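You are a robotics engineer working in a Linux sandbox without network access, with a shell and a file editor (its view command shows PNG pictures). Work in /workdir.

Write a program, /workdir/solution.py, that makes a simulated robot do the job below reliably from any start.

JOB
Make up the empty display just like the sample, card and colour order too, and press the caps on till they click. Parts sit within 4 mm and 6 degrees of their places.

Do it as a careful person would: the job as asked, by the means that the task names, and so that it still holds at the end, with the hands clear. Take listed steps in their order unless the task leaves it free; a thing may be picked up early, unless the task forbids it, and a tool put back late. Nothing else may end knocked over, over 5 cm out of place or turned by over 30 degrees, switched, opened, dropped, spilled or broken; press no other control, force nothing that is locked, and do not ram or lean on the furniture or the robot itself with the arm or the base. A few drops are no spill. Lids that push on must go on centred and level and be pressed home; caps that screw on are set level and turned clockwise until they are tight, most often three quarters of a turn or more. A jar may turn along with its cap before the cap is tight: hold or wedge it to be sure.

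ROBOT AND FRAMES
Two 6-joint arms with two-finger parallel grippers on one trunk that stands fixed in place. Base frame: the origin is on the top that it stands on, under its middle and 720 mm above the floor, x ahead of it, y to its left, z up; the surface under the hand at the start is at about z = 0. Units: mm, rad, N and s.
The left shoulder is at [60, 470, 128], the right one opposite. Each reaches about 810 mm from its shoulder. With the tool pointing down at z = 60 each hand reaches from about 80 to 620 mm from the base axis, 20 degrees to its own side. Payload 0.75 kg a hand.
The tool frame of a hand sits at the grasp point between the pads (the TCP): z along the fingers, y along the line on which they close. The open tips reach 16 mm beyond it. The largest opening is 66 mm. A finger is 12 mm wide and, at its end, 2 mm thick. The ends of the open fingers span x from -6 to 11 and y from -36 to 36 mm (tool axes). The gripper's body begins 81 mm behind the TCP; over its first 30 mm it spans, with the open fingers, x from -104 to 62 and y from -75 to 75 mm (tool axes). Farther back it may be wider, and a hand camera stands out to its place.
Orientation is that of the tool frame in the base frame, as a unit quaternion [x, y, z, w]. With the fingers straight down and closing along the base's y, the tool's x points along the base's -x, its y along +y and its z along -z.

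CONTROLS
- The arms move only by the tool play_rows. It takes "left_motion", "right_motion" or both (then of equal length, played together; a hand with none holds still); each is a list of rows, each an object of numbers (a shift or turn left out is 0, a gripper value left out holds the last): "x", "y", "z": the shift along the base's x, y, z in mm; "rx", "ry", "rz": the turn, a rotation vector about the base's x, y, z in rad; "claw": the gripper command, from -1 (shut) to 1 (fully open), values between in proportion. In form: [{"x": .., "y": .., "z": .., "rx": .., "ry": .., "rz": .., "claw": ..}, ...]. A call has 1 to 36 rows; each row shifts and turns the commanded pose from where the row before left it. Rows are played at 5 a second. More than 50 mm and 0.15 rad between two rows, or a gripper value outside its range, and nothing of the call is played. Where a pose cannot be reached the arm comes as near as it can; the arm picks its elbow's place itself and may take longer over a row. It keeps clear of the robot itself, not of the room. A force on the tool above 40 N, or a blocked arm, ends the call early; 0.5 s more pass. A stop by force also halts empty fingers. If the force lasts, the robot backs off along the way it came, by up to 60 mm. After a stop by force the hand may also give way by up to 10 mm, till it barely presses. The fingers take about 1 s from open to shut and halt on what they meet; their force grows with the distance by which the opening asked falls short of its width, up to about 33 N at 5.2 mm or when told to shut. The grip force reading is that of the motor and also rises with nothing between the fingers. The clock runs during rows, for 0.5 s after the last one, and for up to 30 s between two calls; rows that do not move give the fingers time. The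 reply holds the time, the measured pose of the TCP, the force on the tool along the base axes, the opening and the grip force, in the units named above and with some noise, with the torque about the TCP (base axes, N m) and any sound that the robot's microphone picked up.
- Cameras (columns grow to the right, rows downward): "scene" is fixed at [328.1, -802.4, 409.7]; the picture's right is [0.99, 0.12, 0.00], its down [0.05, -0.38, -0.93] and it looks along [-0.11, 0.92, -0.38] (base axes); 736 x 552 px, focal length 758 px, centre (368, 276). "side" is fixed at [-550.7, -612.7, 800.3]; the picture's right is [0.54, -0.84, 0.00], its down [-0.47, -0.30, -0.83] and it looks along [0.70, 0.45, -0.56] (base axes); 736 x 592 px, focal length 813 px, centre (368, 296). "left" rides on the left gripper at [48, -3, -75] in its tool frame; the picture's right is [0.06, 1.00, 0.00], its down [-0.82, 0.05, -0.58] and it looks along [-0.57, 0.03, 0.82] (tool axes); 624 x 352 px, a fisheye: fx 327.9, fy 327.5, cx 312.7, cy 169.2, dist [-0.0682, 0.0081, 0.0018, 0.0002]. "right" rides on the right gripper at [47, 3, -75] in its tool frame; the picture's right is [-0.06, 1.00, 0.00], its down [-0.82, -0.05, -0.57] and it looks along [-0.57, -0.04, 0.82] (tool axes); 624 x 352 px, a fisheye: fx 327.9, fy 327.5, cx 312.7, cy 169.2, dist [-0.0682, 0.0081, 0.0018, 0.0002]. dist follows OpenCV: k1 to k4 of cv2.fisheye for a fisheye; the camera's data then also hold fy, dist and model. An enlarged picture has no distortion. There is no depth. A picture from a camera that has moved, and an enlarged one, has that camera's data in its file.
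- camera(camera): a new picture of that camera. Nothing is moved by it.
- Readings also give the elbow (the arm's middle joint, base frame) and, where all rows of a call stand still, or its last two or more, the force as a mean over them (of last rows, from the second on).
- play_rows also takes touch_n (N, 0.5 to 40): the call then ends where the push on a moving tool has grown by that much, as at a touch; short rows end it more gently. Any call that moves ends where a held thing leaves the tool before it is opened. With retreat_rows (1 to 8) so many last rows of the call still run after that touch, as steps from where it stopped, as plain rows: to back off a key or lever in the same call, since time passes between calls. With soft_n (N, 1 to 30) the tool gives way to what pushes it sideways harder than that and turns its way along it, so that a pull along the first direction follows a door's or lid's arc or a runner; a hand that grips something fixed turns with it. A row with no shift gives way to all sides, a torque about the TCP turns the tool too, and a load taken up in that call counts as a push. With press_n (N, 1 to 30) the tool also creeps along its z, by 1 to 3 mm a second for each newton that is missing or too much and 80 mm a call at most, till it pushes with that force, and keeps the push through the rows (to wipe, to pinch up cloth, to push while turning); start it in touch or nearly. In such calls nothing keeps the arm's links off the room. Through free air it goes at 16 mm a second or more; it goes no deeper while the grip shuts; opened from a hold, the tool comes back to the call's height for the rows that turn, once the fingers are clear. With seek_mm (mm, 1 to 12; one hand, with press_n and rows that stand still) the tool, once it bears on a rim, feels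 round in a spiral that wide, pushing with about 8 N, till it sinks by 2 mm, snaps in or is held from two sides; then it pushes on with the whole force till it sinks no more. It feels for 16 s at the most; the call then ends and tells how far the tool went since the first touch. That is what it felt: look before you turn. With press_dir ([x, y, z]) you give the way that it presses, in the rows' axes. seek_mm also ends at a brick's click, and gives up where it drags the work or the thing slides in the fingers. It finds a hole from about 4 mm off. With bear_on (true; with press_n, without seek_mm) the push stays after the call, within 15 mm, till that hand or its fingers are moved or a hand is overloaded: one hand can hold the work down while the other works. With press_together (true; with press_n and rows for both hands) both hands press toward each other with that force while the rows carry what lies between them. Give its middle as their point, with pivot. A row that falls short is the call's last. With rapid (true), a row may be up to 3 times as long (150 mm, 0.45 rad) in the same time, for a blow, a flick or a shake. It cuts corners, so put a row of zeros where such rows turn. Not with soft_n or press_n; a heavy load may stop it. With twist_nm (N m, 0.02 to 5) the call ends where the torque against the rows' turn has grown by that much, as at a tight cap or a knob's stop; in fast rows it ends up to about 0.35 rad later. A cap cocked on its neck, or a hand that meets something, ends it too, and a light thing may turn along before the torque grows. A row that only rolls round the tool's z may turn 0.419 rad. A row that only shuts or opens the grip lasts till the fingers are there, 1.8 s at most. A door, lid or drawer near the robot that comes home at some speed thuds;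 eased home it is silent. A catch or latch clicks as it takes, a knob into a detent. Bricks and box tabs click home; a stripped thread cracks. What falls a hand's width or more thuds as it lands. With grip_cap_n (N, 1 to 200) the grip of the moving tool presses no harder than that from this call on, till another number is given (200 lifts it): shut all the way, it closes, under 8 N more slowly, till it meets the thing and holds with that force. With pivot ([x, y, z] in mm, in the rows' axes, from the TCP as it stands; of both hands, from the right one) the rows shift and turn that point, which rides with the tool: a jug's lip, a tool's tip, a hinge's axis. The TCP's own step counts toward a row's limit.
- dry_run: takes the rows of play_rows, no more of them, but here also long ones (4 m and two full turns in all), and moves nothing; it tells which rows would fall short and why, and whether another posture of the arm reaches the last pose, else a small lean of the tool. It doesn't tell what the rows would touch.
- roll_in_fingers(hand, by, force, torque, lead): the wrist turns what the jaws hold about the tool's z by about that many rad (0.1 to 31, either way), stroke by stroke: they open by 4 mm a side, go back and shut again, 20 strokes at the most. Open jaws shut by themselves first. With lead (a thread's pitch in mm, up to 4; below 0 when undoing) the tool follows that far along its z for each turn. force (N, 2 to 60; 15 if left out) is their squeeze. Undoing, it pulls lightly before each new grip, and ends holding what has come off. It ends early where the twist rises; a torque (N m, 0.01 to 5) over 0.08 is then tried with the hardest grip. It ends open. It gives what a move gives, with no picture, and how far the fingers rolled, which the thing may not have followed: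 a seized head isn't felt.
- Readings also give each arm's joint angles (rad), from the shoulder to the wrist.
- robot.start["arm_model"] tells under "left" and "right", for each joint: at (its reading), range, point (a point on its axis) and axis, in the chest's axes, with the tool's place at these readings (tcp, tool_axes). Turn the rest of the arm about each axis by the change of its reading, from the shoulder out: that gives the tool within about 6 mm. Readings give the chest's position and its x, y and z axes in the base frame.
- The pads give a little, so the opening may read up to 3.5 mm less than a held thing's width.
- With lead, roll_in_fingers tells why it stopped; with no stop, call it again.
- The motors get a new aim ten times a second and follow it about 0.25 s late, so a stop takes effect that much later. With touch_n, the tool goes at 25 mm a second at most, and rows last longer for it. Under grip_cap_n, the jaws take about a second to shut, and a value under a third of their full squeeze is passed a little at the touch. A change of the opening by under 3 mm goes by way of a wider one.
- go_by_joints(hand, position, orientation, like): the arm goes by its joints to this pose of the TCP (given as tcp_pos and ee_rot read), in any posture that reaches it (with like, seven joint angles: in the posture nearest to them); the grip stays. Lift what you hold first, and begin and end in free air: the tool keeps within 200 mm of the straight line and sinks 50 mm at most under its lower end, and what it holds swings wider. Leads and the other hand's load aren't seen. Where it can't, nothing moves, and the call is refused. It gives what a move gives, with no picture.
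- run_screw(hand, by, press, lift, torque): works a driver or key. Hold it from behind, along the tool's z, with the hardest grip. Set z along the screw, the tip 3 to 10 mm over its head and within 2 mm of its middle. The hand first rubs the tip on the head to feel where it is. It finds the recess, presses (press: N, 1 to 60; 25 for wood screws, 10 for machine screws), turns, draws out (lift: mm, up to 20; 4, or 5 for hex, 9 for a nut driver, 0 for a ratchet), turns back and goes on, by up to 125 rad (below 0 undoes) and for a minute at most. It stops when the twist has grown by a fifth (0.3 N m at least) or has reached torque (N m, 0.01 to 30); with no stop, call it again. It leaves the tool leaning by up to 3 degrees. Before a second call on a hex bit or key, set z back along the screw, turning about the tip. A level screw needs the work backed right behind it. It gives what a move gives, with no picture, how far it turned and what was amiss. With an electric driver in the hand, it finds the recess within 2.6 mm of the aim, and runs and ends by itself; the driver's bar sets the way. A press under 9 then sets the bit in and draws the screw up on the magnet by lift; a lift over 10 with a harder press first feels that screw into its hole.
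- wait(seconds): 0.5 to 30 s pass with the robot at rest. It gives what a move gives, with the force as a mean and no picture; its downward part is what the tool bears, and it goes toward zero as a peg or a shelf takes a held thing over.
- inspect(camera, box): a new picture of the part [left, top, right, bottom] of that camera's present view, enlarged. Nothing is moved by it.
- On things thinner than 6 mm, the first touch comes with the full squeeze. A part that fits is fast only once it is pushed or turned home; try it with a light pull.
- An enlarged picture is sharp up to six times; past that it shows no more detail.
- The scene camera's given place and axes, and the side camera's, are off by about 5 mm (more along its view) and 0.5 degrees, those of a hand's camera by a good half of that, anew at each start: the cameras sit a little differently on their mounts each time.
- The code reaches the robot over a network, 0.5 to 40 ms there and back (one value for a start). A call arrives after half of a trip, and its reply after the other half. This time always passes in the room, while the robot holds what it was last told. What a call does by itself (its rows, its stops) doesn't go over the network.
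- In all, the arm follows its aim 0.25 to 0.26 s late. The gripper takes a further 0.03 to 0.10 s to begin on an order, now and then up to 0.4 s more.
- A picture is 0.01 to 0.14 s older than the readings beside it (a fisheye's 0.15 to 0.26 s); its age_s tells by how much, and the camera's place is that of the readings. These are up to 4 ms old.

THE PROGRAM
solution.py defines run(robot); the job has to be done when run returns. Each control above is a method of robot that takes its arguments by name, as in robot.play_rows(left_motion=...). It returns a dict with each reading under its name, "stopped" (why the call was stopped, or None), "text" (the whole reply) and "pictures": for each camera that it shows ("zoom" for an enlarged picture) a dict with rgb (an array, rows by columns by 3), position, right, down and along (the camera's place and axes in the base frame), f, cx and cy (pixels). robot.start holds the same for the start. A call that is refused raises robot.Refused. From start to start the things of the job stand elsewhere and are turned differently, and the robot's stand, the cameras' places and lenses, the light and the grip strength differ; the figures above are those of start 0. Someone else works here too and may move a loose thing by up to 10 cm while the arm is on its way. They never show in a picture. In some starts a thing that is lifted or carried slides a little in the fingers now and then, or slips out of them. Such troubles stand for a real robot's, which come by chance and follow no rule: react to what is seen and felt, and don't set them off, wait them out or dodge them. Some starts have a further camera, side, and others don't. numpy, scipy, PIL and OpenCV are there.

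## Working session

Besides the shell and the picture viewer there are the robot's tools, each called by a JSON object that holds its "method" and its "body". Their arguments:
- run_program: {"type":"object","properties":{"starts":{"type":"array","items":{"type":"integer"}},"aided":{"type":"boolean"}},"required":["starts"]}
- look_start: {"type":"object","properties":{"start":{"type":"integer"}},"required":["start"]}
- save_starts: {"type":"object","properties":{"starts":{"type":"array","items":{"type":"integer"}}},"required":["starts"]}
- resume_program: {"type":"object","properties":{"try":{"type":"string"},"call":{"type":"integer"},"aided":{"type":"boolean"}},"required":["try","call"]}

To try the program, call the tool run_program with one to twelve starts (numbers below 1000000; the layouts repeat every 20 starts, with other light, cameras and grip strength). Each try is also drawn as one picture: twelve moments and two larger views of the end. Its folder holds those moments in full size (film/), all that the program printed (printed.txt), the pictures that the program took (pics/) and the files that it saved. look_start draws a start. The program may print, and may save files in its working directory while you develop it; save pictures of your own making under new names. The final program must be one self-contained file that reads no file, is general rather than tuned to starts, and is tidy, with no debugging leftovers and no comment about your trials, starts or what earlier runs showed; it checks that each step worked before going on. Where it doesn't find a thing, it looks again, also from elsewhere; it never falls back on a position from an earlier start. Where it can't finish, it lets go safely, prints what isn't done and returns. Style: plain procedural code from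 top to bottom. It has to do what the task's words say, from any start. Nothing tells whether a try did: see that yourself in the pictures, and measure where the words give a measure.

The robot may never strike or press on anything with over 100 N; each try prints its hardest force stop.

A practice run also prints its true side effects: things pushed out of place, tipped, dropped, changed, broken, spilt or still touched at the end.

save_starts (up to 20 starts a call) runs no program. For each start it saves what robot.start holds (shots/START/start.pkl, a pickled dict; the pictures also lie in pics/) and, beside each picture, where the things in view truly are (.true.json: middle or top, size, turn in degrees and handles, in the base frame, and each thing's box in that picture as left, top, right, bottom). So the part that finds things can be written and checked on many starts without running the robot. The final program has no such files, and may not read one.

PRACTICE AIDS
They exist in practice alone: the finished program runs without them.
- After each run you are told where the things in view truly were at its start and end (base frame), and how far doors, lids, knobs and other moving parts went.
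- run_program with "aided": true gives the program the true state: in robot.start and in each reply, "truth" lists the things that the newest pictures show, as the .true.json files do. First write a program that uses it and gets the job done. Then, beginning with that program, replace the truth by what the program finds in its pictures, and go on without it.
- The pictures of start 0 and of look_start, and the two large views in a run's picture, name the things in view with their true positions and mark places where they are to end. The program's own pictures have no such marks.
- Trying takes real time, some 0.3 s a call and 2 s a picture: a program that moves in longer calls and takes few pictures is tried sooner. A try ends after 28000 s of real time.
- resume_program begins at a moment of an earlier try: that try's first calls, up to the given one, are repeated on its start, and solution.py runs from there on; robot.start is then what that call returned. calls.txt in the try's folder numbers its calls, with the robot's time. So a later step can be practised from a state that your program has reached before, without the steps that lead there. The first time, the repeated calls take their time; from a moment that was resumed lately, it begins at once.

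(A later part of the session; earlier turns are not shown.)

```bash
cd /workdir && wc -l src/*.py && cat src/i_work.py
```

```text
  149 src/a_geo.py
  158 src/b_shapes.py
  217 src/c_vision.py
  137 src/d_find.py
  129 src/e_room.py
  214 src/f_move.py
  120 src/g_survey.py
  128 src/h_plan.py
  321 src/i_work.py
   70 src/j_recover.py
   58 src/y_run.py
   62 src/z_dev.py
 1763 total
# ---------------------------------------------------------------- measuring from close by

# How far a thing may be from where it is thought to be: shifts along and turns about x, y and z.
STANDING = (4, 4, 1.5, .004, .004, .02)
BETWEEN_ARMS = (2.5, 2.5, 2, .007, .007, .01)
ON_TABLE = (3, 3, 1, .003, .003, .001)
IN_HOLE = (.4, .4, .6, .02, .02, .001)
IN_SLOT = (.6, .6, .6, .025, .005, .008)
IN_FINGERS = (3, 1, 3, .015, .06, .015)
SLIDES = ((0, 0, 0), (7, 0, 0), (-7, 0, 0), (0, 7, 0), (0, -7, 0), (0, 0, .17), (0, 0, -.17))
LET_GO = {'tube': (.4, .4, 3, .02, .02, .001), 'cone': (1.5, 1.5, 3, .03, .03, .001),
          'cap': (1, 1, 2, .02, .02, .001), 'card': (.6, .6, 3, .025, .005, .008)}


def measure(name, views, spread, frame=None, start=None, least=.35):
    """Update a thing's pose from these views; tells whether it was seen about where it should be."""
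    thing = things[name]
    found = fit(thing, views, spread, frame, start)
    log('  fit', name, found['share'], found['count'], untwist(inv(thing['T']) @ found['T']) * np.repeat([1, 57.3], 3)) #DEV
    for view in views: SHOW(view, thing, found['T']) #DEV
    seen = found['share'] > least and found['count'] > 12
    if seen:
        place_thing(name, found['T'])
    return seen


def measure_standing(name, views):
    """The same for a thing on the table, searching wider if need be."""
    spread = ON_TABLE if things[name]['kind'] == 'cap' else STANDING
    return any(measure(name, views, wider * np.array(spread), start=levelled(things[name]['T']), least=.45) for wider in (1, 2))


def measure_held(hand, views, spread=IN_FINGERS):
    """Update how the load sits in the fingers; where it is seen poorly, it may have slid farther."""
    arm, part = arms[hand], things[arms[hand]['load']]
    tool = true_tool(hand, views[0]['q'] if views[0]['hand'] == hand else None)
    part['T'], pads = tool @ arm['hold'], tool @ shift(*GRIP_POINT)
    found = fit(part, views, spread, pads)
    if found['share'] < (.9 if part['kind'] == 'card' else .7):
        slid = [fit(part, views, IN_FINGERS, pads, pads @ shift(x, 0, z) @ turn('y', angle) @ inv(pads) @ part['T']) for x, z, angle in SLIDES]
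        log('  wider', found['share'], [f['share'] for f in slid]) #DEV
        slid = [f for f in slid if f['share'] > found['share'] + .12 and distance(part['shapes'][0], apply(inv(f['T']), pads[:3, 3])) < 6]
        found = max(slid, key=lambda f: f['share'], default=found)
    log('  held', part['name'], found['share'], found['count'], untwist(inv(part['T']) @ found['T']) * np.repeat([1, 57.3], 3)) #DEV
    for view in views: SHOW(view, part, found['T']) #DEV
    if found['share'] < .25:
        raise Trouble(f"the {part['name']} is not seen in the fingers")
    part['T'], arm['hold'] = found['T'], inv(tool) @ found['T']


def display_views(hand, point):
    """Look at a point of the display from this hand and from the other, and bring both views into line by the block."""
    block, views, found_edges, edge_count = things['block'], [], 0, 1
    for view in (look_at(hand, point, 200), look_at(other(hand), (point + 2 * apply(block['T'], [0, 0, 50])) / 3, 270)):
        found = fit(block, [view], BETWEEN_ARMS if views else STANDING, start=levelled(block['T']))
        log('  block', view['hand'], found['share'], found['count'], untwist(inv(block['T']) @ found['T']) * np.repeat([1, 57.3], 3)) #DEV
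        SHOW(view, block, found['T']) #DEV
        found_edges, edge_count = found_edges + found['share'] * found['count'], edge_count + found['count']
        if found['count'] > 40 and found['share'] > .6:
            if views:
                view['C'] = block['T'] @ inv(found['T']) @ view['C']
            else:
                place_thing('block', found['T'])
            views.append(view)
    if not views or found_edges < .55 * edge_count:
        raise Trouble('the block is not where it was')
    return views


def measure_at_seat(hand, part, spread=IN_FINGERS):
    views = display_views(hand, part['T'][:3, 3])
    base = part['seat'][0]
    if base != 'block' and not measure(base, views, IN_HOLE, things[base]['T'] @ shift(z=13)):
        raise Trouble(f'{base} is not seen in the block')
    measure_held(hand, views, spread)


def grip_place(part):
    return apply(part['T'], [0, 0, GRIPS[part['kind']]['height']])


def height_over_seat(part):
    return apply(inv(seat_of(part)) @ part['T'], part['tip'])[2]


def sits(part):
    """Whether a part's measured pose is that of its seat, and a cap has clicked."""
    off, middle = inv(seat_of(part)) @ part['T'], thing_balls(part)[:, :3].mean(0)
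    log('SITS', part['name'], apply(off, middle) - middle, np.degrees(np.arccos(min(1, off[2, 2])))) #DEV
    return np.linalg.norm(apply(off, middle) - middle) < 4 and off[2, 2] > np.cos(.1) and (part['kind'] != 'cap' or part['clicked'])


# ---------------------------------------------------------------- handling the parts

# The torque that each joint gives for a radian between its aim and its place, in N mm.
STIFFNESS = np.array([150, 150, 260, 60, 100, 60]) * 1e3
# For each try at starting a part into its place: how it is shifted, and how a round one is turned.
TRIES = ((0, 0, 0), (0, .7, .2), (0, -.7, -.2), (.7, 0, .1), (-.7, 0, -.1), (0, 1.5, .2), (0, -1.5, -.2))


def pick(hand, part, grasp):
    """Take a part from where it stands, or from the other hand, and lift it clear."""
    grip, arm, name, base = GRIPS[part['kind']], arms[hand], part['name'], part['on']
    travel(hand, joints_for(hand, shift(z=HOVER) @ part['T'] @ grasp), grip['width'] + 17, first=True)
    for height in (14, 0):
        if base not in HANDS:
            view = look_at(hand, grip_place(part), 150)
            if (height or not base) and not measure_standing(root_of(name), [view]):
                raise Trouble(f'the {root_of(name)} is not where it was')
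            if base and not measure(name, [view], IN_SLOT if part['kind'] == 'card' else IN_HOLE, part['T'] @ shift(z=10)):
                raise Trouble(f'the {name} is not where it was')
        settle(hand, shift(z=height) @ part['T'] @ grasp, sideways=2.5 if height else 1., upright=4 if height else 1.5)
    set_opening(hand, 0, 6, grip_cap_n=grip['force'])
    if not grip_holds(hand, part):
        set_opening(hand, 0, 6)
    log('gripped', name, arm['opening']) #DEV
    if not grip_holds(hand, part):
        raise Trouble(f'the fingers missed the {name}')
    if base in HANDS:
        let_go(base, hand)
    hold = inv(true_tool(hand)) @ part['T']
    off_centre = apply(hold @ grasp, GRIP_POINT)[1]
    arm.update(load=name, hold=shift(y=-off_centre) @ hold)
    part['on'] = hand
    if base in HANDS:
        return park(base)
    rise(hand, grip['lift'], 16)


def let_go(hand, on):
    """Open the fingers a little and lift the hand clear."""
    part = things[arms[hand]['load']]
    arms[hand]['load'], part['on'] = None, on
    opening = GRIPS[part['kind']]['width'] + 10
    set_opening(hand, opening)
    if arms[hand]['opening'] < opening - 3:
        set_opening(hand, opening)
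    rise(hand, HOVER)


def dip(hand, depth):
    """Lower the tool by the shoulder alone, so that a part that meets something presses lightly and does not skid."""
    arm = arms[hand]
    start = arm['q'] + arm['sag'] + SHOULDER * arm['band']
    start[1] = max(start[1], arm['aim'][1])
    depth = max(depth, 2)
    aims = between(start, start - SHOULDER * depth / tool_motion(hand, arm['q'])[1, 2], int(depth / 2.5) + 2)
    play(hand, [*in_rows(hand, aims[:1], 30), *aims[1:], aims[-1]])
    arm['way'] = 1


def tool_at(hand, part, height):
    """The tool's pose with the held part so high over its seat."""
    return seat_of(part) @ shift(z=height) @ part['spin'] @ inv(arms[hand]['hold'])


def line_up(hand, part, sideways):
    """Bring a part's tip to just over its place, on the arc along which a dip will take it in."""
    grip, tip = GRIPS[part['kind']], apply(arms[hand]['hold'], part['tip'])
    q = joints_for(hand, tool_at(hand, part, grip['entry'] - grip['lead']))
    way = (apply(true_tool(hand, q + SHOULDER * .001), tip) - apply(true_tool(hand, q), tip)) / .001
    settle(hand, true_tool(hand, q + SHOULDER * (grip['lead'] + 4.5) / way[2]), tip, sideways, 2, way[:2] / way[2])


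def enter(hand, part):
    """Start a held part into its hole or slot or over its tube; where it catches, lift it and aim again."""
    grip, arm, spin = GRIPS[part['kind']], arms[hand], part['spin']
    glide(hand, tool_at(hand, part, grip['entry'] + 12))
    for x, y, angle in TRIES:
        turned = spin @ turn('z', angle * (part['kind'] != 'card'))
        part['spin'] = shift(x, y) @ (turned if seat_costs(hand, part, arm['hold'][None], turned[None]) < np.inf else spin)
        line_up(hand, part, 1)
        measure_at_seat(hand, part, np.array(IN_FINGERS) / 2)
        line_up(hand, part, .4)
        log('dip from', apply(inv(seat_of(part) @ shift(z=grip['entry'])) @ part['T'], part['tip'])) #DEV
        for _ in range(2):
            dip(hand, height_over_seat(part) - grip['entry'] + grip['lead'] + 8)
            log('dip to', apply(inv(seat_of(part) @ shift(z=grip['entry'])) @ part['T'], part['tip'])) #DEV
            depth = grip['entry'] - height_over_seat(part)
            if depth > grip['lead'] + 5.2 or part['clicked']:
                return
            if depth < 1.6:
                break
        log('BLOCKED', part['name'], x, y, angle) #DEV
        nudge(hand, shift(z=max(4, depth + 4)) @ true_tool(hand), learn=False)
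    raise Trouble(f"the {part['name']} does not go in")


def corner_first(corner, inset, tilt):
    """The card's pose against its seat when it is tilted about a lower corner that is so far in from its place."""
    side = np.sign(corner[0])
    return shift(x=corner[0] - side * inset) @ turn('y', side * tilt) @ shift(*-corner)


def enter_slot(hand, card):
    """Put one corner of the card into the slot, slide it to the slot's end and swing the other corner in."""
    corners, entry = np.array([[60., 0, 0], [-60, 0, 0]]), GRIPS['card']['entry']
    spins = np.array([corner_first(corner, 6, .1) for corner in corners])
    k = seat_costs(hand, card, arms[hand]['hold'][None], spins).argmin()
    card.update(tip=corners[k], spin=spins[k])
    enter(hand, card)
    for tilt in (.1, .1, .05, 0):
        card['spin'] = corner_first(corners[k], -1.5, tilt)
        nudge(hand, tool_at(hand, card, entry - 8), learn=False)
        log('swing', apply(inv(seat_of(card) @ shift(z=entry)) @ card['T'], corners)) #DEV
    measure_at_seat(hand, card)
    log('swung', apply(inv(seat_of(card) @ shift(z=entry)) @ card['T'], corners)) #DEV
    card.update(tip=corners[1 - k], spin=np.eye(4))
    if height_over_seat(card) > entry - 2:
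        raise Trouble('the card does not go into its slot')


def lower(hand, part, goal, step):
    """Lower a part that has started into its place, until it is at most the goal over its seat or goes no farther."""
    halts = 0
    for _ in range(8):
        height = height_over_seat(part)
        log('going in', untwist(inv(seat_of(part) @ part['spin']) @ part['T']) * np.repeat([1, 57.3], 3)) #DEV
        if height < goal + 2.5 or part['clicked'] or halts == 3:
            break
        nudge(hand, tool_at(hand, part, max(height - step, goal + 1)), learn=part['kind'] == 'cone')
        if height_over_seat(part) > height - 1.5:
            dip(hand, 4)
            halts += 1


def feed_in(hand, cone):
    """Lower a cone into its tube until the fingers are just over the rim."""
    arm, entry = arms[hand], GRIPS['cone']['entry']
    glide(hand, tool_at(hand, cone, entry + 10))
    measure_at_seat(hand, cone, np.array(IN_FINGERS) / 2)
    settle(hand, tool_at(hand, cone, entry + 6), arm['hold'][:3, 3])
    centres, radii = tool_balls(inv(arm['hold']), arm['opening'])
    lower(hand, cone, entry + 8 - np.min(centres[:, 2] - radii), 20)


def press_home(hand, cap):
    """Push a held cap down, harder and harder, until it clicks."""
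    arm = arms[hand]
    start = arm['q'] + arm['sag'] + SHOULDER * arm['band']
    for force in (5, 10, 15, 20, 26, 32):
        if cap['clicked']:
            break
        aim = start - force * tool_motion(hand, arm['q'])[:, 2] / STIFFNESS
        play(hand, [*in_rows(hand, [aim], 6), aim])
        log('press', force, height_over_seat(cap)) #DEV
    play(hand, in_rows(hand, [arm['q'] + arm['sag']], 30))
    if not cap['clicked']:
        raise Trouble(f"the {cap['name']} does not click")


def put(hand, part):
    """Take a held part to its seat and put it in; one that has slid far in the fingers is left to be planned anew."""
    grip, arm, name = GRIPS[part['kind']], arms[hand], part['name']
    hovers = [joints_for(hand, tool_at(hand, part, grip['entry'] + z)) for z in ((90, 70, 50, 35) if part['seat'][0] == 'block' else (35,))]
    travel(hand, next((q for q in hovers if strain(q) < .5), hovers[-1]), first=True)
    marks = np.r_[apply(seat_of(part), [(x, 0, grip['entry'] + z) for z in (5, 15, 30, 45) for x in (-grip['width'] / 2, grip['width'] / 2)]),
                  apply(things['block']['T'], [(x, y, BLOCK_TOP + 4) for x in (-95, 95) for y in (-40, 40)])]
    along_slot = (seat_of(part) @ turn('z', np.array([-.45, .45])))[:, :3, 0]
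    watch(other(hand), marks, name, along_slot if part['kind'] == 'card' else [true_tool(hand)[:3, 1]])
    planned = arm['hold']
    measure_at_seat(hand, part)
    if np.linalg.norm(untwist(inv(planned) @ arm['hold']) / np.repeat([12, .1], 3)) > 1:
        return
    if part['kind'] == 'cone':
        feed_in(hand, part)
    else:
        (enter_slot if part['kind'] == 'card' else enter)(hand, part)
        lower(hand, part, grip['release'], 8)
    if part['kind'] == 'cap':
        press_home(hand, part)
    elif height_over_seat(part) > grip['entry'] - 12:
        raise Trouble(f'the {name} sticks on its way in')
    let_go(hand, part['seat'][0])
    part['T'] = seat_of(part)
    part['done'] = measure(name, display_views(hand, grip_place(part)), LET_GO[part['kind']], least=.45) and sits(part)
    if not part['done']:
        raise Trouble(f'the {name} does not sit in its place')


def hand_over(giver, card):
    """Pass the card to the other hand."""
    cost, place, grasp = plan_hand_over(giver, card, arms[giver]['hold'])
    if not np.isfinite(cost):
        raise Trouble('the card cannot be passed to the other hand')
    travel(giver, joints_for(giver, place @ inv(arms[giver]['hold'])), first=True)
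    watch(other(giver), apply(card['T'], thing_balls(card)[::4, :3]), 'card', [card['T'][:3, 1]])
    measure_held(giver, [look_at(other(giver), apply(card['T'], [0, 0, 75]), 240)], np.array(IN_FINGERS) * [1, 2, 1, 1, 1, 1])
    pick(other(giver), card, grasp)


def set_down(hand, part, anew=True):
    """Stand a held part on the table; anew, where it can be picked up again to go to its seat."""
    cost, T = plan_set_down(hand, part, arms[hand]['hold'], anew)
    if not np.isfinite(cost):
        raise Trouble(f"there is no place to set the {part['name']} down")
    travel(hand, joints_for(hand, shift(z=HOVER) @ T @ inv(arms[hand]['hold'])), first=True)
    settle(hand, shift(z=5) @ T @ inv(arms[hand]['hold']), sideways=3)
    dip(hand, part['T'][2, 3] + 3)
    let_go(hand, None)
    part['T'] = flat(*part['T'][:2, 3], 0.)


def bring(part):
    """One go at taking a part towards its seat."""
    if part['name'] not in things:
        raise Trouble(f"the {part['name']} is not found")
    if part['on'] not in HANDS:
        hand, grasp = plan_pick(part)
        pick(hand, part, grasp)
    hand = part['on']
    cost, spins = put_costs(hand, part, arms[hand]['hold'][None])
    if np.isfinite(cost[0]):
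        part.update(spin=spins[0], tip=np.zeros(3))
        put(hand, part)
    elif part['kind'] == 'card':
        hand_over(hand, part)
    else:
        set_down(hand, part)
```

```bash
cd /workdir && cat src/j_recover.py src/y_run.py src/z_dev.py
```

```text
# ---------------------------------------------------------------- putting trouble right

def withdraw(hand):
    """Take a hand out of the way; it keeps a loose part that it still holds."""
    arm, part = arms[hand], things.get(arms[hand]['load'])
    if part and part['clicked']:
        let_go(hand, part['seat'][0])
    elif part:
        with suppress(Trouble):
            set_opening(hand, 0, 6)
    if not arm['load'] and arm['opening'] < 24:
        set_opening(hand, arm['opening'] + 10)
    if true_tool(hand)[2, 3] < 200:
        rise(hand, 60, learn=False)
    park(hand)


def take_stock(views):
    """Check that the things on the table stand where they stood, and search for those that do not."""
    standing = [thing for thing in things.values() if thing['kind'] in FOOTPRINTS and thing['kind'] != 'sample' and not thing['on']]
    moved = [thing for thing in standing if not measure_standing(thing['name'], best_views(views, thing['T'], thing['name']))]
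    families = [{name: things.pop(name) for name in family(thing['name'])} for thing in moved]
    for thing, members in zip(moved, families):
        x, y = thing['T'][:2, 3]
        reach = 130 + FOOTPRINTS[thing['kind']][1] / 2
        found = find(thing['name'], thing['kind'], views, (x - reach, x + reach, y - reach, y + reach), look=thing['colour'])
        log('MOVED', thing['name'], found and (found['share'], found['T'][:3, 3] - thing['T'][:3, 3])) #DEV
        if found or thing['kind'] != 'cap':
            things.update(members)
        if found:
            period = FOOTPRINTS[thing['kind']][3]
            place_thing(thing['name'], found['T'] @ turn('z', -period * np.round(yaw_of(inv(thing['T']) @ found['T']) / period)))


def is_at(part, base, place):
    """Look from close by whether a part stands at this place in or on a base."""
    things[part['name']] = part
    part.update(T=things[base]['T'] @ place, on=base)
    X = apply(part['T'], thing_balls(part)[:, :3])
    hand = min((hand for hand in HANDS if not arms[hand]['load']), key=lambda hand: np.linalg.norm(X[0] - shoulder(hand)))
    watch(hand, X, part['name'])
    view = look_at(hand, X.mean(0), 240)
    park(hand)
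    measure_standing(root_of(base), [view])
    return measure(part['name'], [view], LET_GO[part['kind']], least=.45)


def locate(part, views):
    """Find a part that is in no hand: at its seat, where it came from, or on the table."""
    if is_at(part, *part['seat']):
        part['done'] = sits(part)
    elif not (part['home'] and is_at(part, *part['home'])):
        del things[part['name']]
        found = part['kind'] == 'cap' and find(part['name'], 'cap', views, look=part['colour'])
        log('LOST', part['name'], found and (found['share'], found['T'][:3, 3])) #DEV
        if found:
            part.update(T=found['T'], on=None)
            things[part['name']] = part


def recover(part):
    """After trouble with a part: clear the hands away, look at everything again and find the part."""
    for hand in sorted(HANDS, key=lambda hand: -true_tool(hand)[2, 3]):
        withdraw(hand)
    views = survey_views()
    take_stock(views)
    if part['on'] not in HANDS:
        locate(part, views)


# ---------------------------------------------------------------- the job

def list_parts():
    """The parts in the order in which they go in, each with its seat and the parts that must be in before it."""
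    parts = []

    def add(name, kind, seat, after=(), colour=None):
        part = things.get(name) or new_thing(name, kind, None, colour=colour)
        home = part['on'] and (part['on'], inv(things[part['on']]['T']) @ part['T'])
        part.update(seat=seat, home=home, after=after, done=False, clicked=False)
        parts.append(part)
        return part

    tubes = [add(f'tube {k + 1}', 'tube', ('block', shift(*at, 8))) for k, at in enumerate(HOLES)]
    cones = [add(f'{colour} cone', 'cone', (tube['name'], shift(z=4)), [tube], colour) for tube, colour in zip(tubes, job['order'])]
    for tube, cone in zip(tubes, cones):
        add(f"{cone['colour']} cap", 'cap', (tube['name'], shift(z=81)), [tube, cone], cone['colour'])
    add('card', 'card', ('block', flat(0, SLOT_Y, job['card turn'], 8)))
    return parts


def work_on(part):
    """Bring a part to its seat, looking again after each trouble; one that will not go in is set down."""
    failures = (Trouble, job['robot'].Refused)
    for _ in range(8):
        try:
            bring(part)
        except failures as trouble:
            print(f'Looking again: {trouble}.')
            log('TROUBLE', trouble) #DEV
            with suppress(*failures):
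                recover(part)
        if part['done']:
            return
    if part['on'] in HANDS:
        with suppress(*failures):
            set_down(part['on'], part, anew=False)


def run(robot):
    for store in (arms, things, job):
        store.clear()
    job.update(robot=robot, surveys=0)
    start_arms(robot.start)
    try:
        survey()
    except (Trouble, robot.Refused) as trouble:
        print(f'Nothing is done: {trouble}.')
        return
    parts = list_parts()
    for part in parts:
        if all(earlier['done'] for earlier in part['after']):
            work_on(part)
    for hand in HANDS:
        with suppress(Trouble, robot.Refused):
            withdraw(hand)
    missing = [part['name'] for part in parts if not part['done']]
    print(f"Not in place: {', '.join(missing)}." if missing else 'The display is made up.')


# ---------------------------------------------------------------- development harness
import pickle, time as _time, os as _os, traceback as _tb
RESUME = None
_log = open('log.txt', 'w')
_state = dict(n=0, t=0., shown=0)
np.set_printoptions(precision=2, suppress=True, linewidth=200)
def _fmt(a):
    if isinstance(a, (float, np.floating)): return '%.2f' % a
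    if isinstance(a, (tuple, list)): return '(' + ' '.join(_fmt(b) for b in a) + ')'
    return str(a).replace('\n', '')
def log(*a):
    print('[%d %.0fs]' % (_state['n'], _state['t']), *map(_fmt, a), file=_log, flush=True)
def SHOW(view, thing, T, tag=''):
    im = np.clip(view['img'], 0, 255).astype(np.uint8)
    for th, P in (zip(thing, T) if isinstance(thing, list) else [(thing, T)]):
        E = edges(view, th, P, 7)
        for u in in_picture(view, P, E)[0] if len(E) else []:
            cv2.circle(im, tuple(np.round((u - .5) * 16).astype(int).tolist()), 16, (0, 255, 255), -1, cv2.LINE_AA, 4)
    _os.makedirs('dbg', exist_ok=True); _state['shown'] += 1
    name = '%04d_%03d_%s' % (_state['n'], _state['shown'], (tag or (thing[0] if isinstance(thing, list) else thing)['name']).replace(' ', ''))
    cv2.putText(im, name, (5, 18), 0, .6, (255, 255, 0), 2)
    cv2.imwrite('dbg/%s.jpg' % name, im[..., ::-1], [1, 90])
_states = open('states.pkl', 'wb')
def _snap(): return arms, {n: {k: v for k, v in t.items() if k != 'shapes'} for n, t in things.items()}, {k: v for k, v in job.items() if k != 'robot'}
_make_view, _fit = make_view, fit
def make_view(hand, picture): return dict(_make_view(hand, picture), n=_state['n'])
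def fit(thing, views, spread, frame=None, start=None):
    r = _fit(thing, views, spread, frame, start)
    if 'seat' in things.get('card', {}) and thing['name'] in things and len(views) < 3:
        import sys
        pickle.dump(('fit', _state['n'], _snap(), dict(name=thing['name'], views=[{k: x for k, x in v.items() if k not in ('img', 'gradients')} for v in views],
                    spread=spread, frame=frame, start=start, res=r, by='/'.join(sys._getframe(k).f_code.co_name for k in (1, 2, 3)))), _states)
    return r
class _Logged:
    def __init__(s, robot):
        s.robot, s.start, s.f = robot, robot.start, open('replies.pkl', 'wb'); s.Refused = robot.Refused; s.upto = 0
        if RESUME and type(robot).__name__ != 'Replay':
            s.old, s.upto = open('/workdir/runs/%s/replies.pkl' % RESUME[0], 'rb'), RESUME[1]; s.start = pickle.load(s.old)
        pickle.dump(s.start, s.f)
    def __getattr__(s, name):
        def call(**k):
            if _state['n'] < s.upto:
                n0, k0, r = pickle.load(s.old); assert n0 == name, ('resume diverged', _state['n'], n0, name)
            else: r = getattr(s.robot, name)(**k)
            pickle.dump(('state', _state['n'], _snap()), _states); _states.flush()
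            _state['n'] += 1; _state['t'] = r.get('time', _state['t'])
            if type(s.robot).__name__ != 'Replay': pickle.dump((name, k, r), s.f); s.f.flush()
            if r.get('stopped'): log('STOPPED', r['stopped'])
            for l in r['text'].split('\n'):
                if not l.startswith(('time', 'left_', 'right_', 'chest')) and name != 'inspect' and l.strip() and 'joints allow' not in l: log('TEXT', l[:300])
            return r
        return call
_run = run
def run(robot):
    t = _time.time()
    try: _run(_Logged(robot))
    except Exception:
        log(_tb.format_exc()); print('CRASH', _tb.format_exc()[-400:])
    pickle.dump(('state', _state['n'], _snap()), _states); _states.flush()
    log('real', _time.time() - t, 'cpu', _time.process_time())
```

```bash
cd /workdir && cat src/a_geo.py src/b_shapes.py
```

```text
"""Make up the empty display like the sample: tubes, cones, caps and the header card.

Both hand cameras survey the table, which also calibrates the arms. Each part is then
measured from close by before it is picked, in the fingers, and after it is placed.
Lengths are in mm, angles in rad; a pose is a 4 x 4 matrix.
"""
from contextlib import suppress

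import cv2
import numpy as np
from scipy.optimize import least_squares, linear_sum_assignment
from scipy.spatial.transform import Rotation

HANDS = ('left', 'right')
SIDE = {'left': 1, 'right': -1}
arms = {}
things = {}
job = {}


class Trouble(Exception):
    """A step did not work."""


# ---------------------------------------------------------------- poses and kinematics

UPPER_ARM, FOREARM, HAND = np.array([59.55, 0, 300]), 300., 199.7
JOINT_LOW = np.array([-3.05, -1.81, .04, -3.05, -1.83, -3.05])
JOINT_HIGH = np.array([3.05, 1.22, 3.1, 3.05, 2.19, 3.05])


def other(hand):
    return HANDS[hand == 'left']


def unit(v):
    return v / (np.linalg.norm(v, axis=-1, keepdims=True) + 1e-12)


def pose(R=np.eye(3), p=(0, 0, 0)):
    T = np.zeros(np.broadcast_shapes(np.shape(R)[:-2], np.shape(p)[:-1]) + (4, 4))
    T[..., :3, :3], T[..., :3, 3], T[..., 3, 3] = R, p, 1
    return T


def shift(x=0., y=0., z=0.):
    return pose(p=np.stack(np.broadcast_arrays(x, y, z), -1))


def turn(axis, angle):
    i, j = ('xyz'.index(axis) + np.array([1, 2])) % 3
    T = pose(p=np.zeros(np.shape(angle) + (3,)))
    T[..., i, i] = T[..., j, j] = np.cos(angle)
    T[..., j, i], T[..., i, j] = np.sin(angle), -np.sin(angle)
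    return T


def flat(x, y, yaw, z=0.):
    return shift(x, y, z) @ turn('z', yaw)


def yaw_of(T):
    return np.arctan2(T[..., 1, 0], T[..., 0, 0])


def levelled(T):
    return flat(T[0, 3], T[1, 3], yaw_of(T), T[2, 3])


def inv(T):
    R = np.swapaxes(T[..., :3, :3], -1, -2)
    return pose(R, -(R @ T[..., :3, 3:])[..., 0])


def apply(T, X):
    return np.asarray(X, float) @ np.swapaxes(T[..., :3, :3], -1, -2) + (T[:3, 3] if T.ndim == 2 else T[..., None, :3, 3])


def twist(v):
    v = np.array(v, float)
    return pose(Rotation.from_rotvec(v[..., 3:]).as_matrix(), v[..., :3])


def untwist(T):
    return np.concatenate([T[..., :3, 3], Rotation.from_matrix(T[..., :3, :3]).as_rotvec()], -1)


def shoulder(hand):
    return np.array([60., 470. * SIDE[hand], 128.])


def links(hand, q):
    """Poses of the elbow, the wrist and the tool at these joint angles."""
    q = np.moveaxis(q, -1, 0)
    elbow = pose(p=shoulder(hand)) @ turn('z', q[0]) @ turn('y', q[1]) @ pose(p=UPPER_ARM)
    wrist = elbow @ turn('y', q[2]) @ shift(z=FOREARM)
    return elbow, wrist, wrist @ turn('z', q[3]) @ turn('y', q[4]) @ turn('z', q[5]) @ shift(z=HAND)


def joints(hand, T):
    """Joint angles for a tool pose; out of reach the elbow comes out straight."""
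    w = T[..., :3, 3] - T[..., :3, 2] * HAND - shoulder(hand)
    upper, crook = np.linalg.norm(UPPER_ARM), np.arctan2(UPPER_ARM[0], UPPER_ARM[2])
    bend = np.arccos(np.clip((np.sum(w * w, -1) - upper ** 2 - FOREARM ** 2) / (2 * upper * FOREARM), -1, 1))
    waist = np.arctan2(w[..., 1], w[..., 0])
    lift = (np.arctan2(np.hypot(w[..., 0], w[..., 1]), w[..., 2]) - crook
            - np.arctan2(FOREARM * np.sin(bend), upper + FOREARM * np.cos(bend)))
    M = turn('y', -(lift + bend + crook)) @ turn('z', -waist) @ T
    return np.stack([waist, lift, bend + crook, np.arctan2(M[..., 1, 2], M[..., 0, 2]),
                     np.arccos(np.clip(M[..., 2, 2], -1, 1)), np.arctan2(M[..., 2, 1], -M[..., 2, 0])], -1)


def mirrored(hand, q):
    """The left arm's posture that mirrors one of the right arm's; its readings count the same way."""
    return np.array(q) * [-SIDE[hand], 1, 1, -SIDE[hand], 1, -SIDE[hand]]


def tool_motion(hand, q):
    """How the tool shifts and turns with each joint: 6 joints x 6."""
    T, moved = links(hand, q)[2], links(hand, q + 1e-5 * np.eye(6))[2]
    return np.c_[moved[:, :3, 3] - T[:3, 3], untwist(moved @ inv(T))[:, 3:]] / 1e-5


def fused(hand, q, T):
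    """Joint angles that agree both with coarse joint readings and with a reading of the tool's pose."""
    read, weights = links(hand, q)[2], 1 / np.repeat([.12, .0014], 3)
    miss = np.r_[T[:3, 3] - read[:3, 3], untwist(T @ inv(read))[3:]] * weights
    J = tool_motion(hand, q) * weights
    return q + np.linalg.solve(J @ J.T + np.eye(6) / .0007 ** 2, J @ miss)


def true_tool(hand, q=None, errors=None):
    """Where the tool truly is when the joints read q."""
    q = arms[hand]['q'] if q is None else q
    errors = arms[hand]['errors'] if errors is None else errors
    return pose(p=errors[6:9]) @ links(hand, q + errors[:6])[2]


def true_camera(hand, q=None, errors=None):
    errors = arms[hand]['errors'] if errors is None else errors
    return true_tool(hand, q, errors) @ arms[hand]['mount'] @ twist(errors[9:])


def joints_for(hand, T):
    """What the joints must read for the tool to be truly at T."""
    errors = arms[hand]['errors']
    return joints(hand, pose(p=-errors[6:9]) @ T) - errors[:6]


# ---------------------------------------------------------------- the things of the job

# A tint is the way the colour changes across an edge from the outside in.
ANY, WARM, DARK, MILKY = (0, 0, 0), (.7, 0, -.7), (-.6, -.6, -.5), (0, .2, 1)
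TINTS = {'brown': WARM, 'pink': (.7, -.7, .1), 'white': (.4, .5, .75), 'green': (-.7, .7, -.1)}
HOLES = [(x, -16.) for x in (-69., -23., 23., 69.)]
SLOT_Y, BLOCK_TOP = 28., 34.
RACK_PLACES = [(-25., 25.), (-25., -25.), (25., 25.), (25., -25.)]
TUBE_LENGTH, CONE_LENGTH, CAP_HEIGHT, CARD_HEIGHT = 94., 84., 16., 145.


def box(length, width, z0, z1, tint, y=0.):
    """A solid; like a rod it is also kept as a hull, the points x with normals @ x <= limits."""
    mid, half = np.array([0, y, (z0 + z1) / 2]), np.array([length, width, z1 - z0]) / 2
    normals = np.r_[np.eye(3), -np.eye(3)]
    return dict(form='box', mid=mid, half=half, tint=tint, clear=False, hull=(normals, normals @ mid + np.tile(half, 2)))


def rod(z, r, tint, at=(0., 0.), clear=False):
    """A round, upright solid with the radii r at the heights z."""
    angles = np.arange(12) * np.pi / 6
    around = np.c_[np.cos(angles), np.sin(angles)]
    hull = np.r_[np.c_[around, 0 * angles], [[0, 0, 1], [0, 0, -1]]], np.r_[around @ at + np.max(r), z[-1], -z[0]]
    return dict(form='rod', at=np.array(at), z=np.array(z, float), r=r * np.ones(len(z)), tint=tint, clear=clear, hull=hull)


def disc(z, r, tint, at=(0., 0.)):
    return dict(form='disc', at=np.array(at), z=z, r=r, tint=tint)


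def patch(mid, u, v, tint):
    """A flat rectangle with half sides u and v that is seen from the side of u x v."""
    return dict(form='patch', mid=np.array(mid, float), u=np.array(u, float), v=np.array(v, float), tint=tint)


SHAPES = {
    'block': [box(200, 85, 2.3, BLOCK_TOP, WARM), patch((0, SLOT_Y, BLOCK_TOP), (60.7, 0, 0), (0, 1.7, 0), DARK)]
             + [disc(BLOCK_TOP, 11.2, DARK, at) for at in HOLES],
    'sample': [box(200, 85, 1, BLOCK_TOP, WARM), box(120, 2, BLOCK_TOP, 153, ANY, SLOT_Y)]
              + [rod((BLOCK_TOP, 87), 11, None, at) for at in HOLES] + [rod((87, 103), 13, ANY, at) for at in HOLES],
    'tube rack': [box(95, 95, .8, 30, ANY)] + [disc(30, 11.7, ANY, at) for at in RACK_PLACES],
    'cone rack': [box(90, 90, .4, 28, WARM)],
    'holder': [box(140, 50, 1, 24, WARM)],
    'card': [dict(box(120, 2, 0, CARD_HEIGHT, ANY), hull=box(122, 6, 0, CARD_HEIGHT, ANY)['hull'])],
    'tube': [rod((0, 2, TUBE_LENGTH), (8.6, 10.8, 10.8), MILKY, clear=True), disc(TUBE_LENGTH, 8.65, ANY), disc(4, 8.4, MILKY)],
    'cone': [rod((0, CONE_LENGTH), (3.15, 5.65), ANY)],
    'cap': [rod((0, CAP_HEIGHT), 13, ANY)],
}
SIZES = {'block': 120, 'sample': 175, 'tube rack': 80, 'cone rack': 75, 'holder': 85, 'card': 165, 'tube': 100, 'cone': 90, 'cap': 25}


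def shapes_of(kind, colour=None):
    """The shapes of a thing; the outline of a cone or cap takes its colour."""
    return [dict(SHAPES[kind][0], tint=TINTS[colour])] if colour else SHAPES[kind]


def new_thing(name, kind, T, on=None, colour=None):
    return dict(name=name, kind=kind, shapes=shapes_of(kind, colour), T=T, on=on, colour=colour)


def add_thing(name, kind, T, on=None, colour=None):
    things[name] = new_thing(name, kind, T, on, colour)
    return things[name]


def place_thing(name, T):
    """Give a thing a new pose and take along what stands in or on it."""
    change = T @ inv(things[name]['T'])
    for rider in things.values():
        if rider['on'] == name:
            place_thing(rider['name'], change @ rider['T'])
    things[name]['T'] = pose(Rotation.from_matrix(T[:3, :3]).as_matrix(), T[:3, 3])


def family(name):
    """A thing and all that stands in or on it."""
    return [name] + [member for rider in things.values() if rider['on'] == name for member in family(rider['name'])]


def root_of(name):
    """The thing on the table that carries this one."""
    return root_of(things[name]['on']) if things[name]['on'] else name


def line(a, b, inward, tint, gap):
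    length = np.linalg.norm(b - a)
    rows = np.tile([*a, *(b - a) / length, *inward, *tint], (max(2, int(length / gap)), 1))
    rows[:, :3] += (b - a) * ((np.arange(len(rows)) + .5) / len(rows))[:, None]
    return rows


def ring(at, z, r, tint, gap):
    rows = np.tile([*at, z, 0., 0, 0, 0, 0, 0, *tint], (int(min(max(9 * r / gap, 12), 60)), 1))
    angles = np.arange(len(rows)) * 2 * np.pi / len(rows)
    out = np.array([np.cos(angles), np.sin(angles)]).T
    rows[:, :2] += r * out
    rows[:, 3:5], rows[:, 6:8] = out[:, ::-1] * [-1, 1], -out
    return rows


def outline(shape, eye, gap):
    """Samples of a shape's edges as seen from eye: rows of point, tangent, inward direction and tint."""
    rows, tint, form = [np.zeros((0, 12))], shape['tint'], shape['form']
    if tint is None:
        return rows[0]
    if form == 'box':
        e, half, axes = eye - shape['mid'], shape['half'], np.eye(3)
        for k in np.flatnonzero(half > 3):
            i, j = (k + 1) % 3, (k + 2) % 3
            for a, b in ((1, 1), (1, -1), (-1, 1), (-1, -1)):
                faces = int(a * e[i] > half[i]) + int(b * e[j] > half[j])
                if faces == 1 or faces == 2 and half.min() > 3:
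                    mid, along = shape['mid'] + half * (a * axes[i] + b * axes[j]), half[k] * axes[k]
                    rows.append(line(mid - along, mid + along, -a * axes[i] - b * axes[j], tint if faces == 1 else ANY, gap))
    elif form == 'line':
        rows.append(line(*shape['ends'], shape['inward'], tint, gap))
    elif form == 'disc' and eye[2] > shape['z']:
        rows.append(ring(shape['at'], shape['z'], shape['r'], tint, gap))
    elif form == 'patch' and np.cross(shape['u'], shape['v']) @ (eye - shape['mid']) > 0:
        mid, u, v = shape['mid'], shape['u'], shape['v']
        for a, b in ((u, v), (u, -v), (v, u), (v, -u)):
            rows.append(line(mid + b - a, mid + b + a, -unit(b), tint, gap))
    elif form == 'rod':
        z, r, at = shape['z'], shape['r'], shape['at']
        e = eye[:2] - at
        # Each stretch faces the eye where the cosine of the angle round the axis is above its graze.
        graze = (r[:-1] + np.diff(r) * (eye[2] - z[:-1]) / np.diff(z)) / (np.linalg.norm(e) + 1e-9)
        for k in np.flatnonzero((abs(graze) < 1) & (np.diff(z) > 5)):
            for angle in np.arctan2(e[1], e[0]) + np.arccos(graze[k]) * np.array([-1, 1]):
                out = np.array([np.cos(angle), np.sin(angle), 0])
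                rows.append(line(out * r[k] + np.r_[at, z[k]], out * r[k + 1] + np.r_[at, z[k + 1]], -out, tint, gap))
        graze = np.r_[-2 if eye[2] < z[0] else 2, graze, -2 if eye[2] > z[-1] else 2]
        for k in range(len(z)):
            rim = ring(at, z[k], r[k], tint, gap)
            below, above = -rim[:, 6:8] @ unit(e) > graze[k:k + 2, None]
            rim[below == above, 9:] = 0
            rows.append(rim[(below != above) | (below & (k in (0, len(z) - 1)))])
    return np.vstack(rows)


def finger_hull(side, opening):
    normals = np.array([[0, -side, 0], [0, side, .42], [0, side, 0], [1, 0, .47], [-1, 0, .47],
                        [1, 0, 0], [-1, 0, 0], [0, 0, 1], [0, 0, -1]], float)
    return normals, np.array([-opening / 2, opening / 2 + 9.5, opening / 2 + 24, 16, 11, 30, 30, 17, 65])


def blocked(eye, X, hull, margin):
    """Which lines of sight from eye to the points X pass through a hull."""
    normals, limits = hull
    rate = normals @ (X - eye).T + 1e-12
    t = (limits + margin - normals @ eye)[:, None] / rate
    return np.where(rate < 0, t, 0).max(0) < np.where(rate > 0, t, 1).min(0, initial=1)


def solids(thing):
    return [s for s in thing['shapes'] if 'hull' in s]
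```

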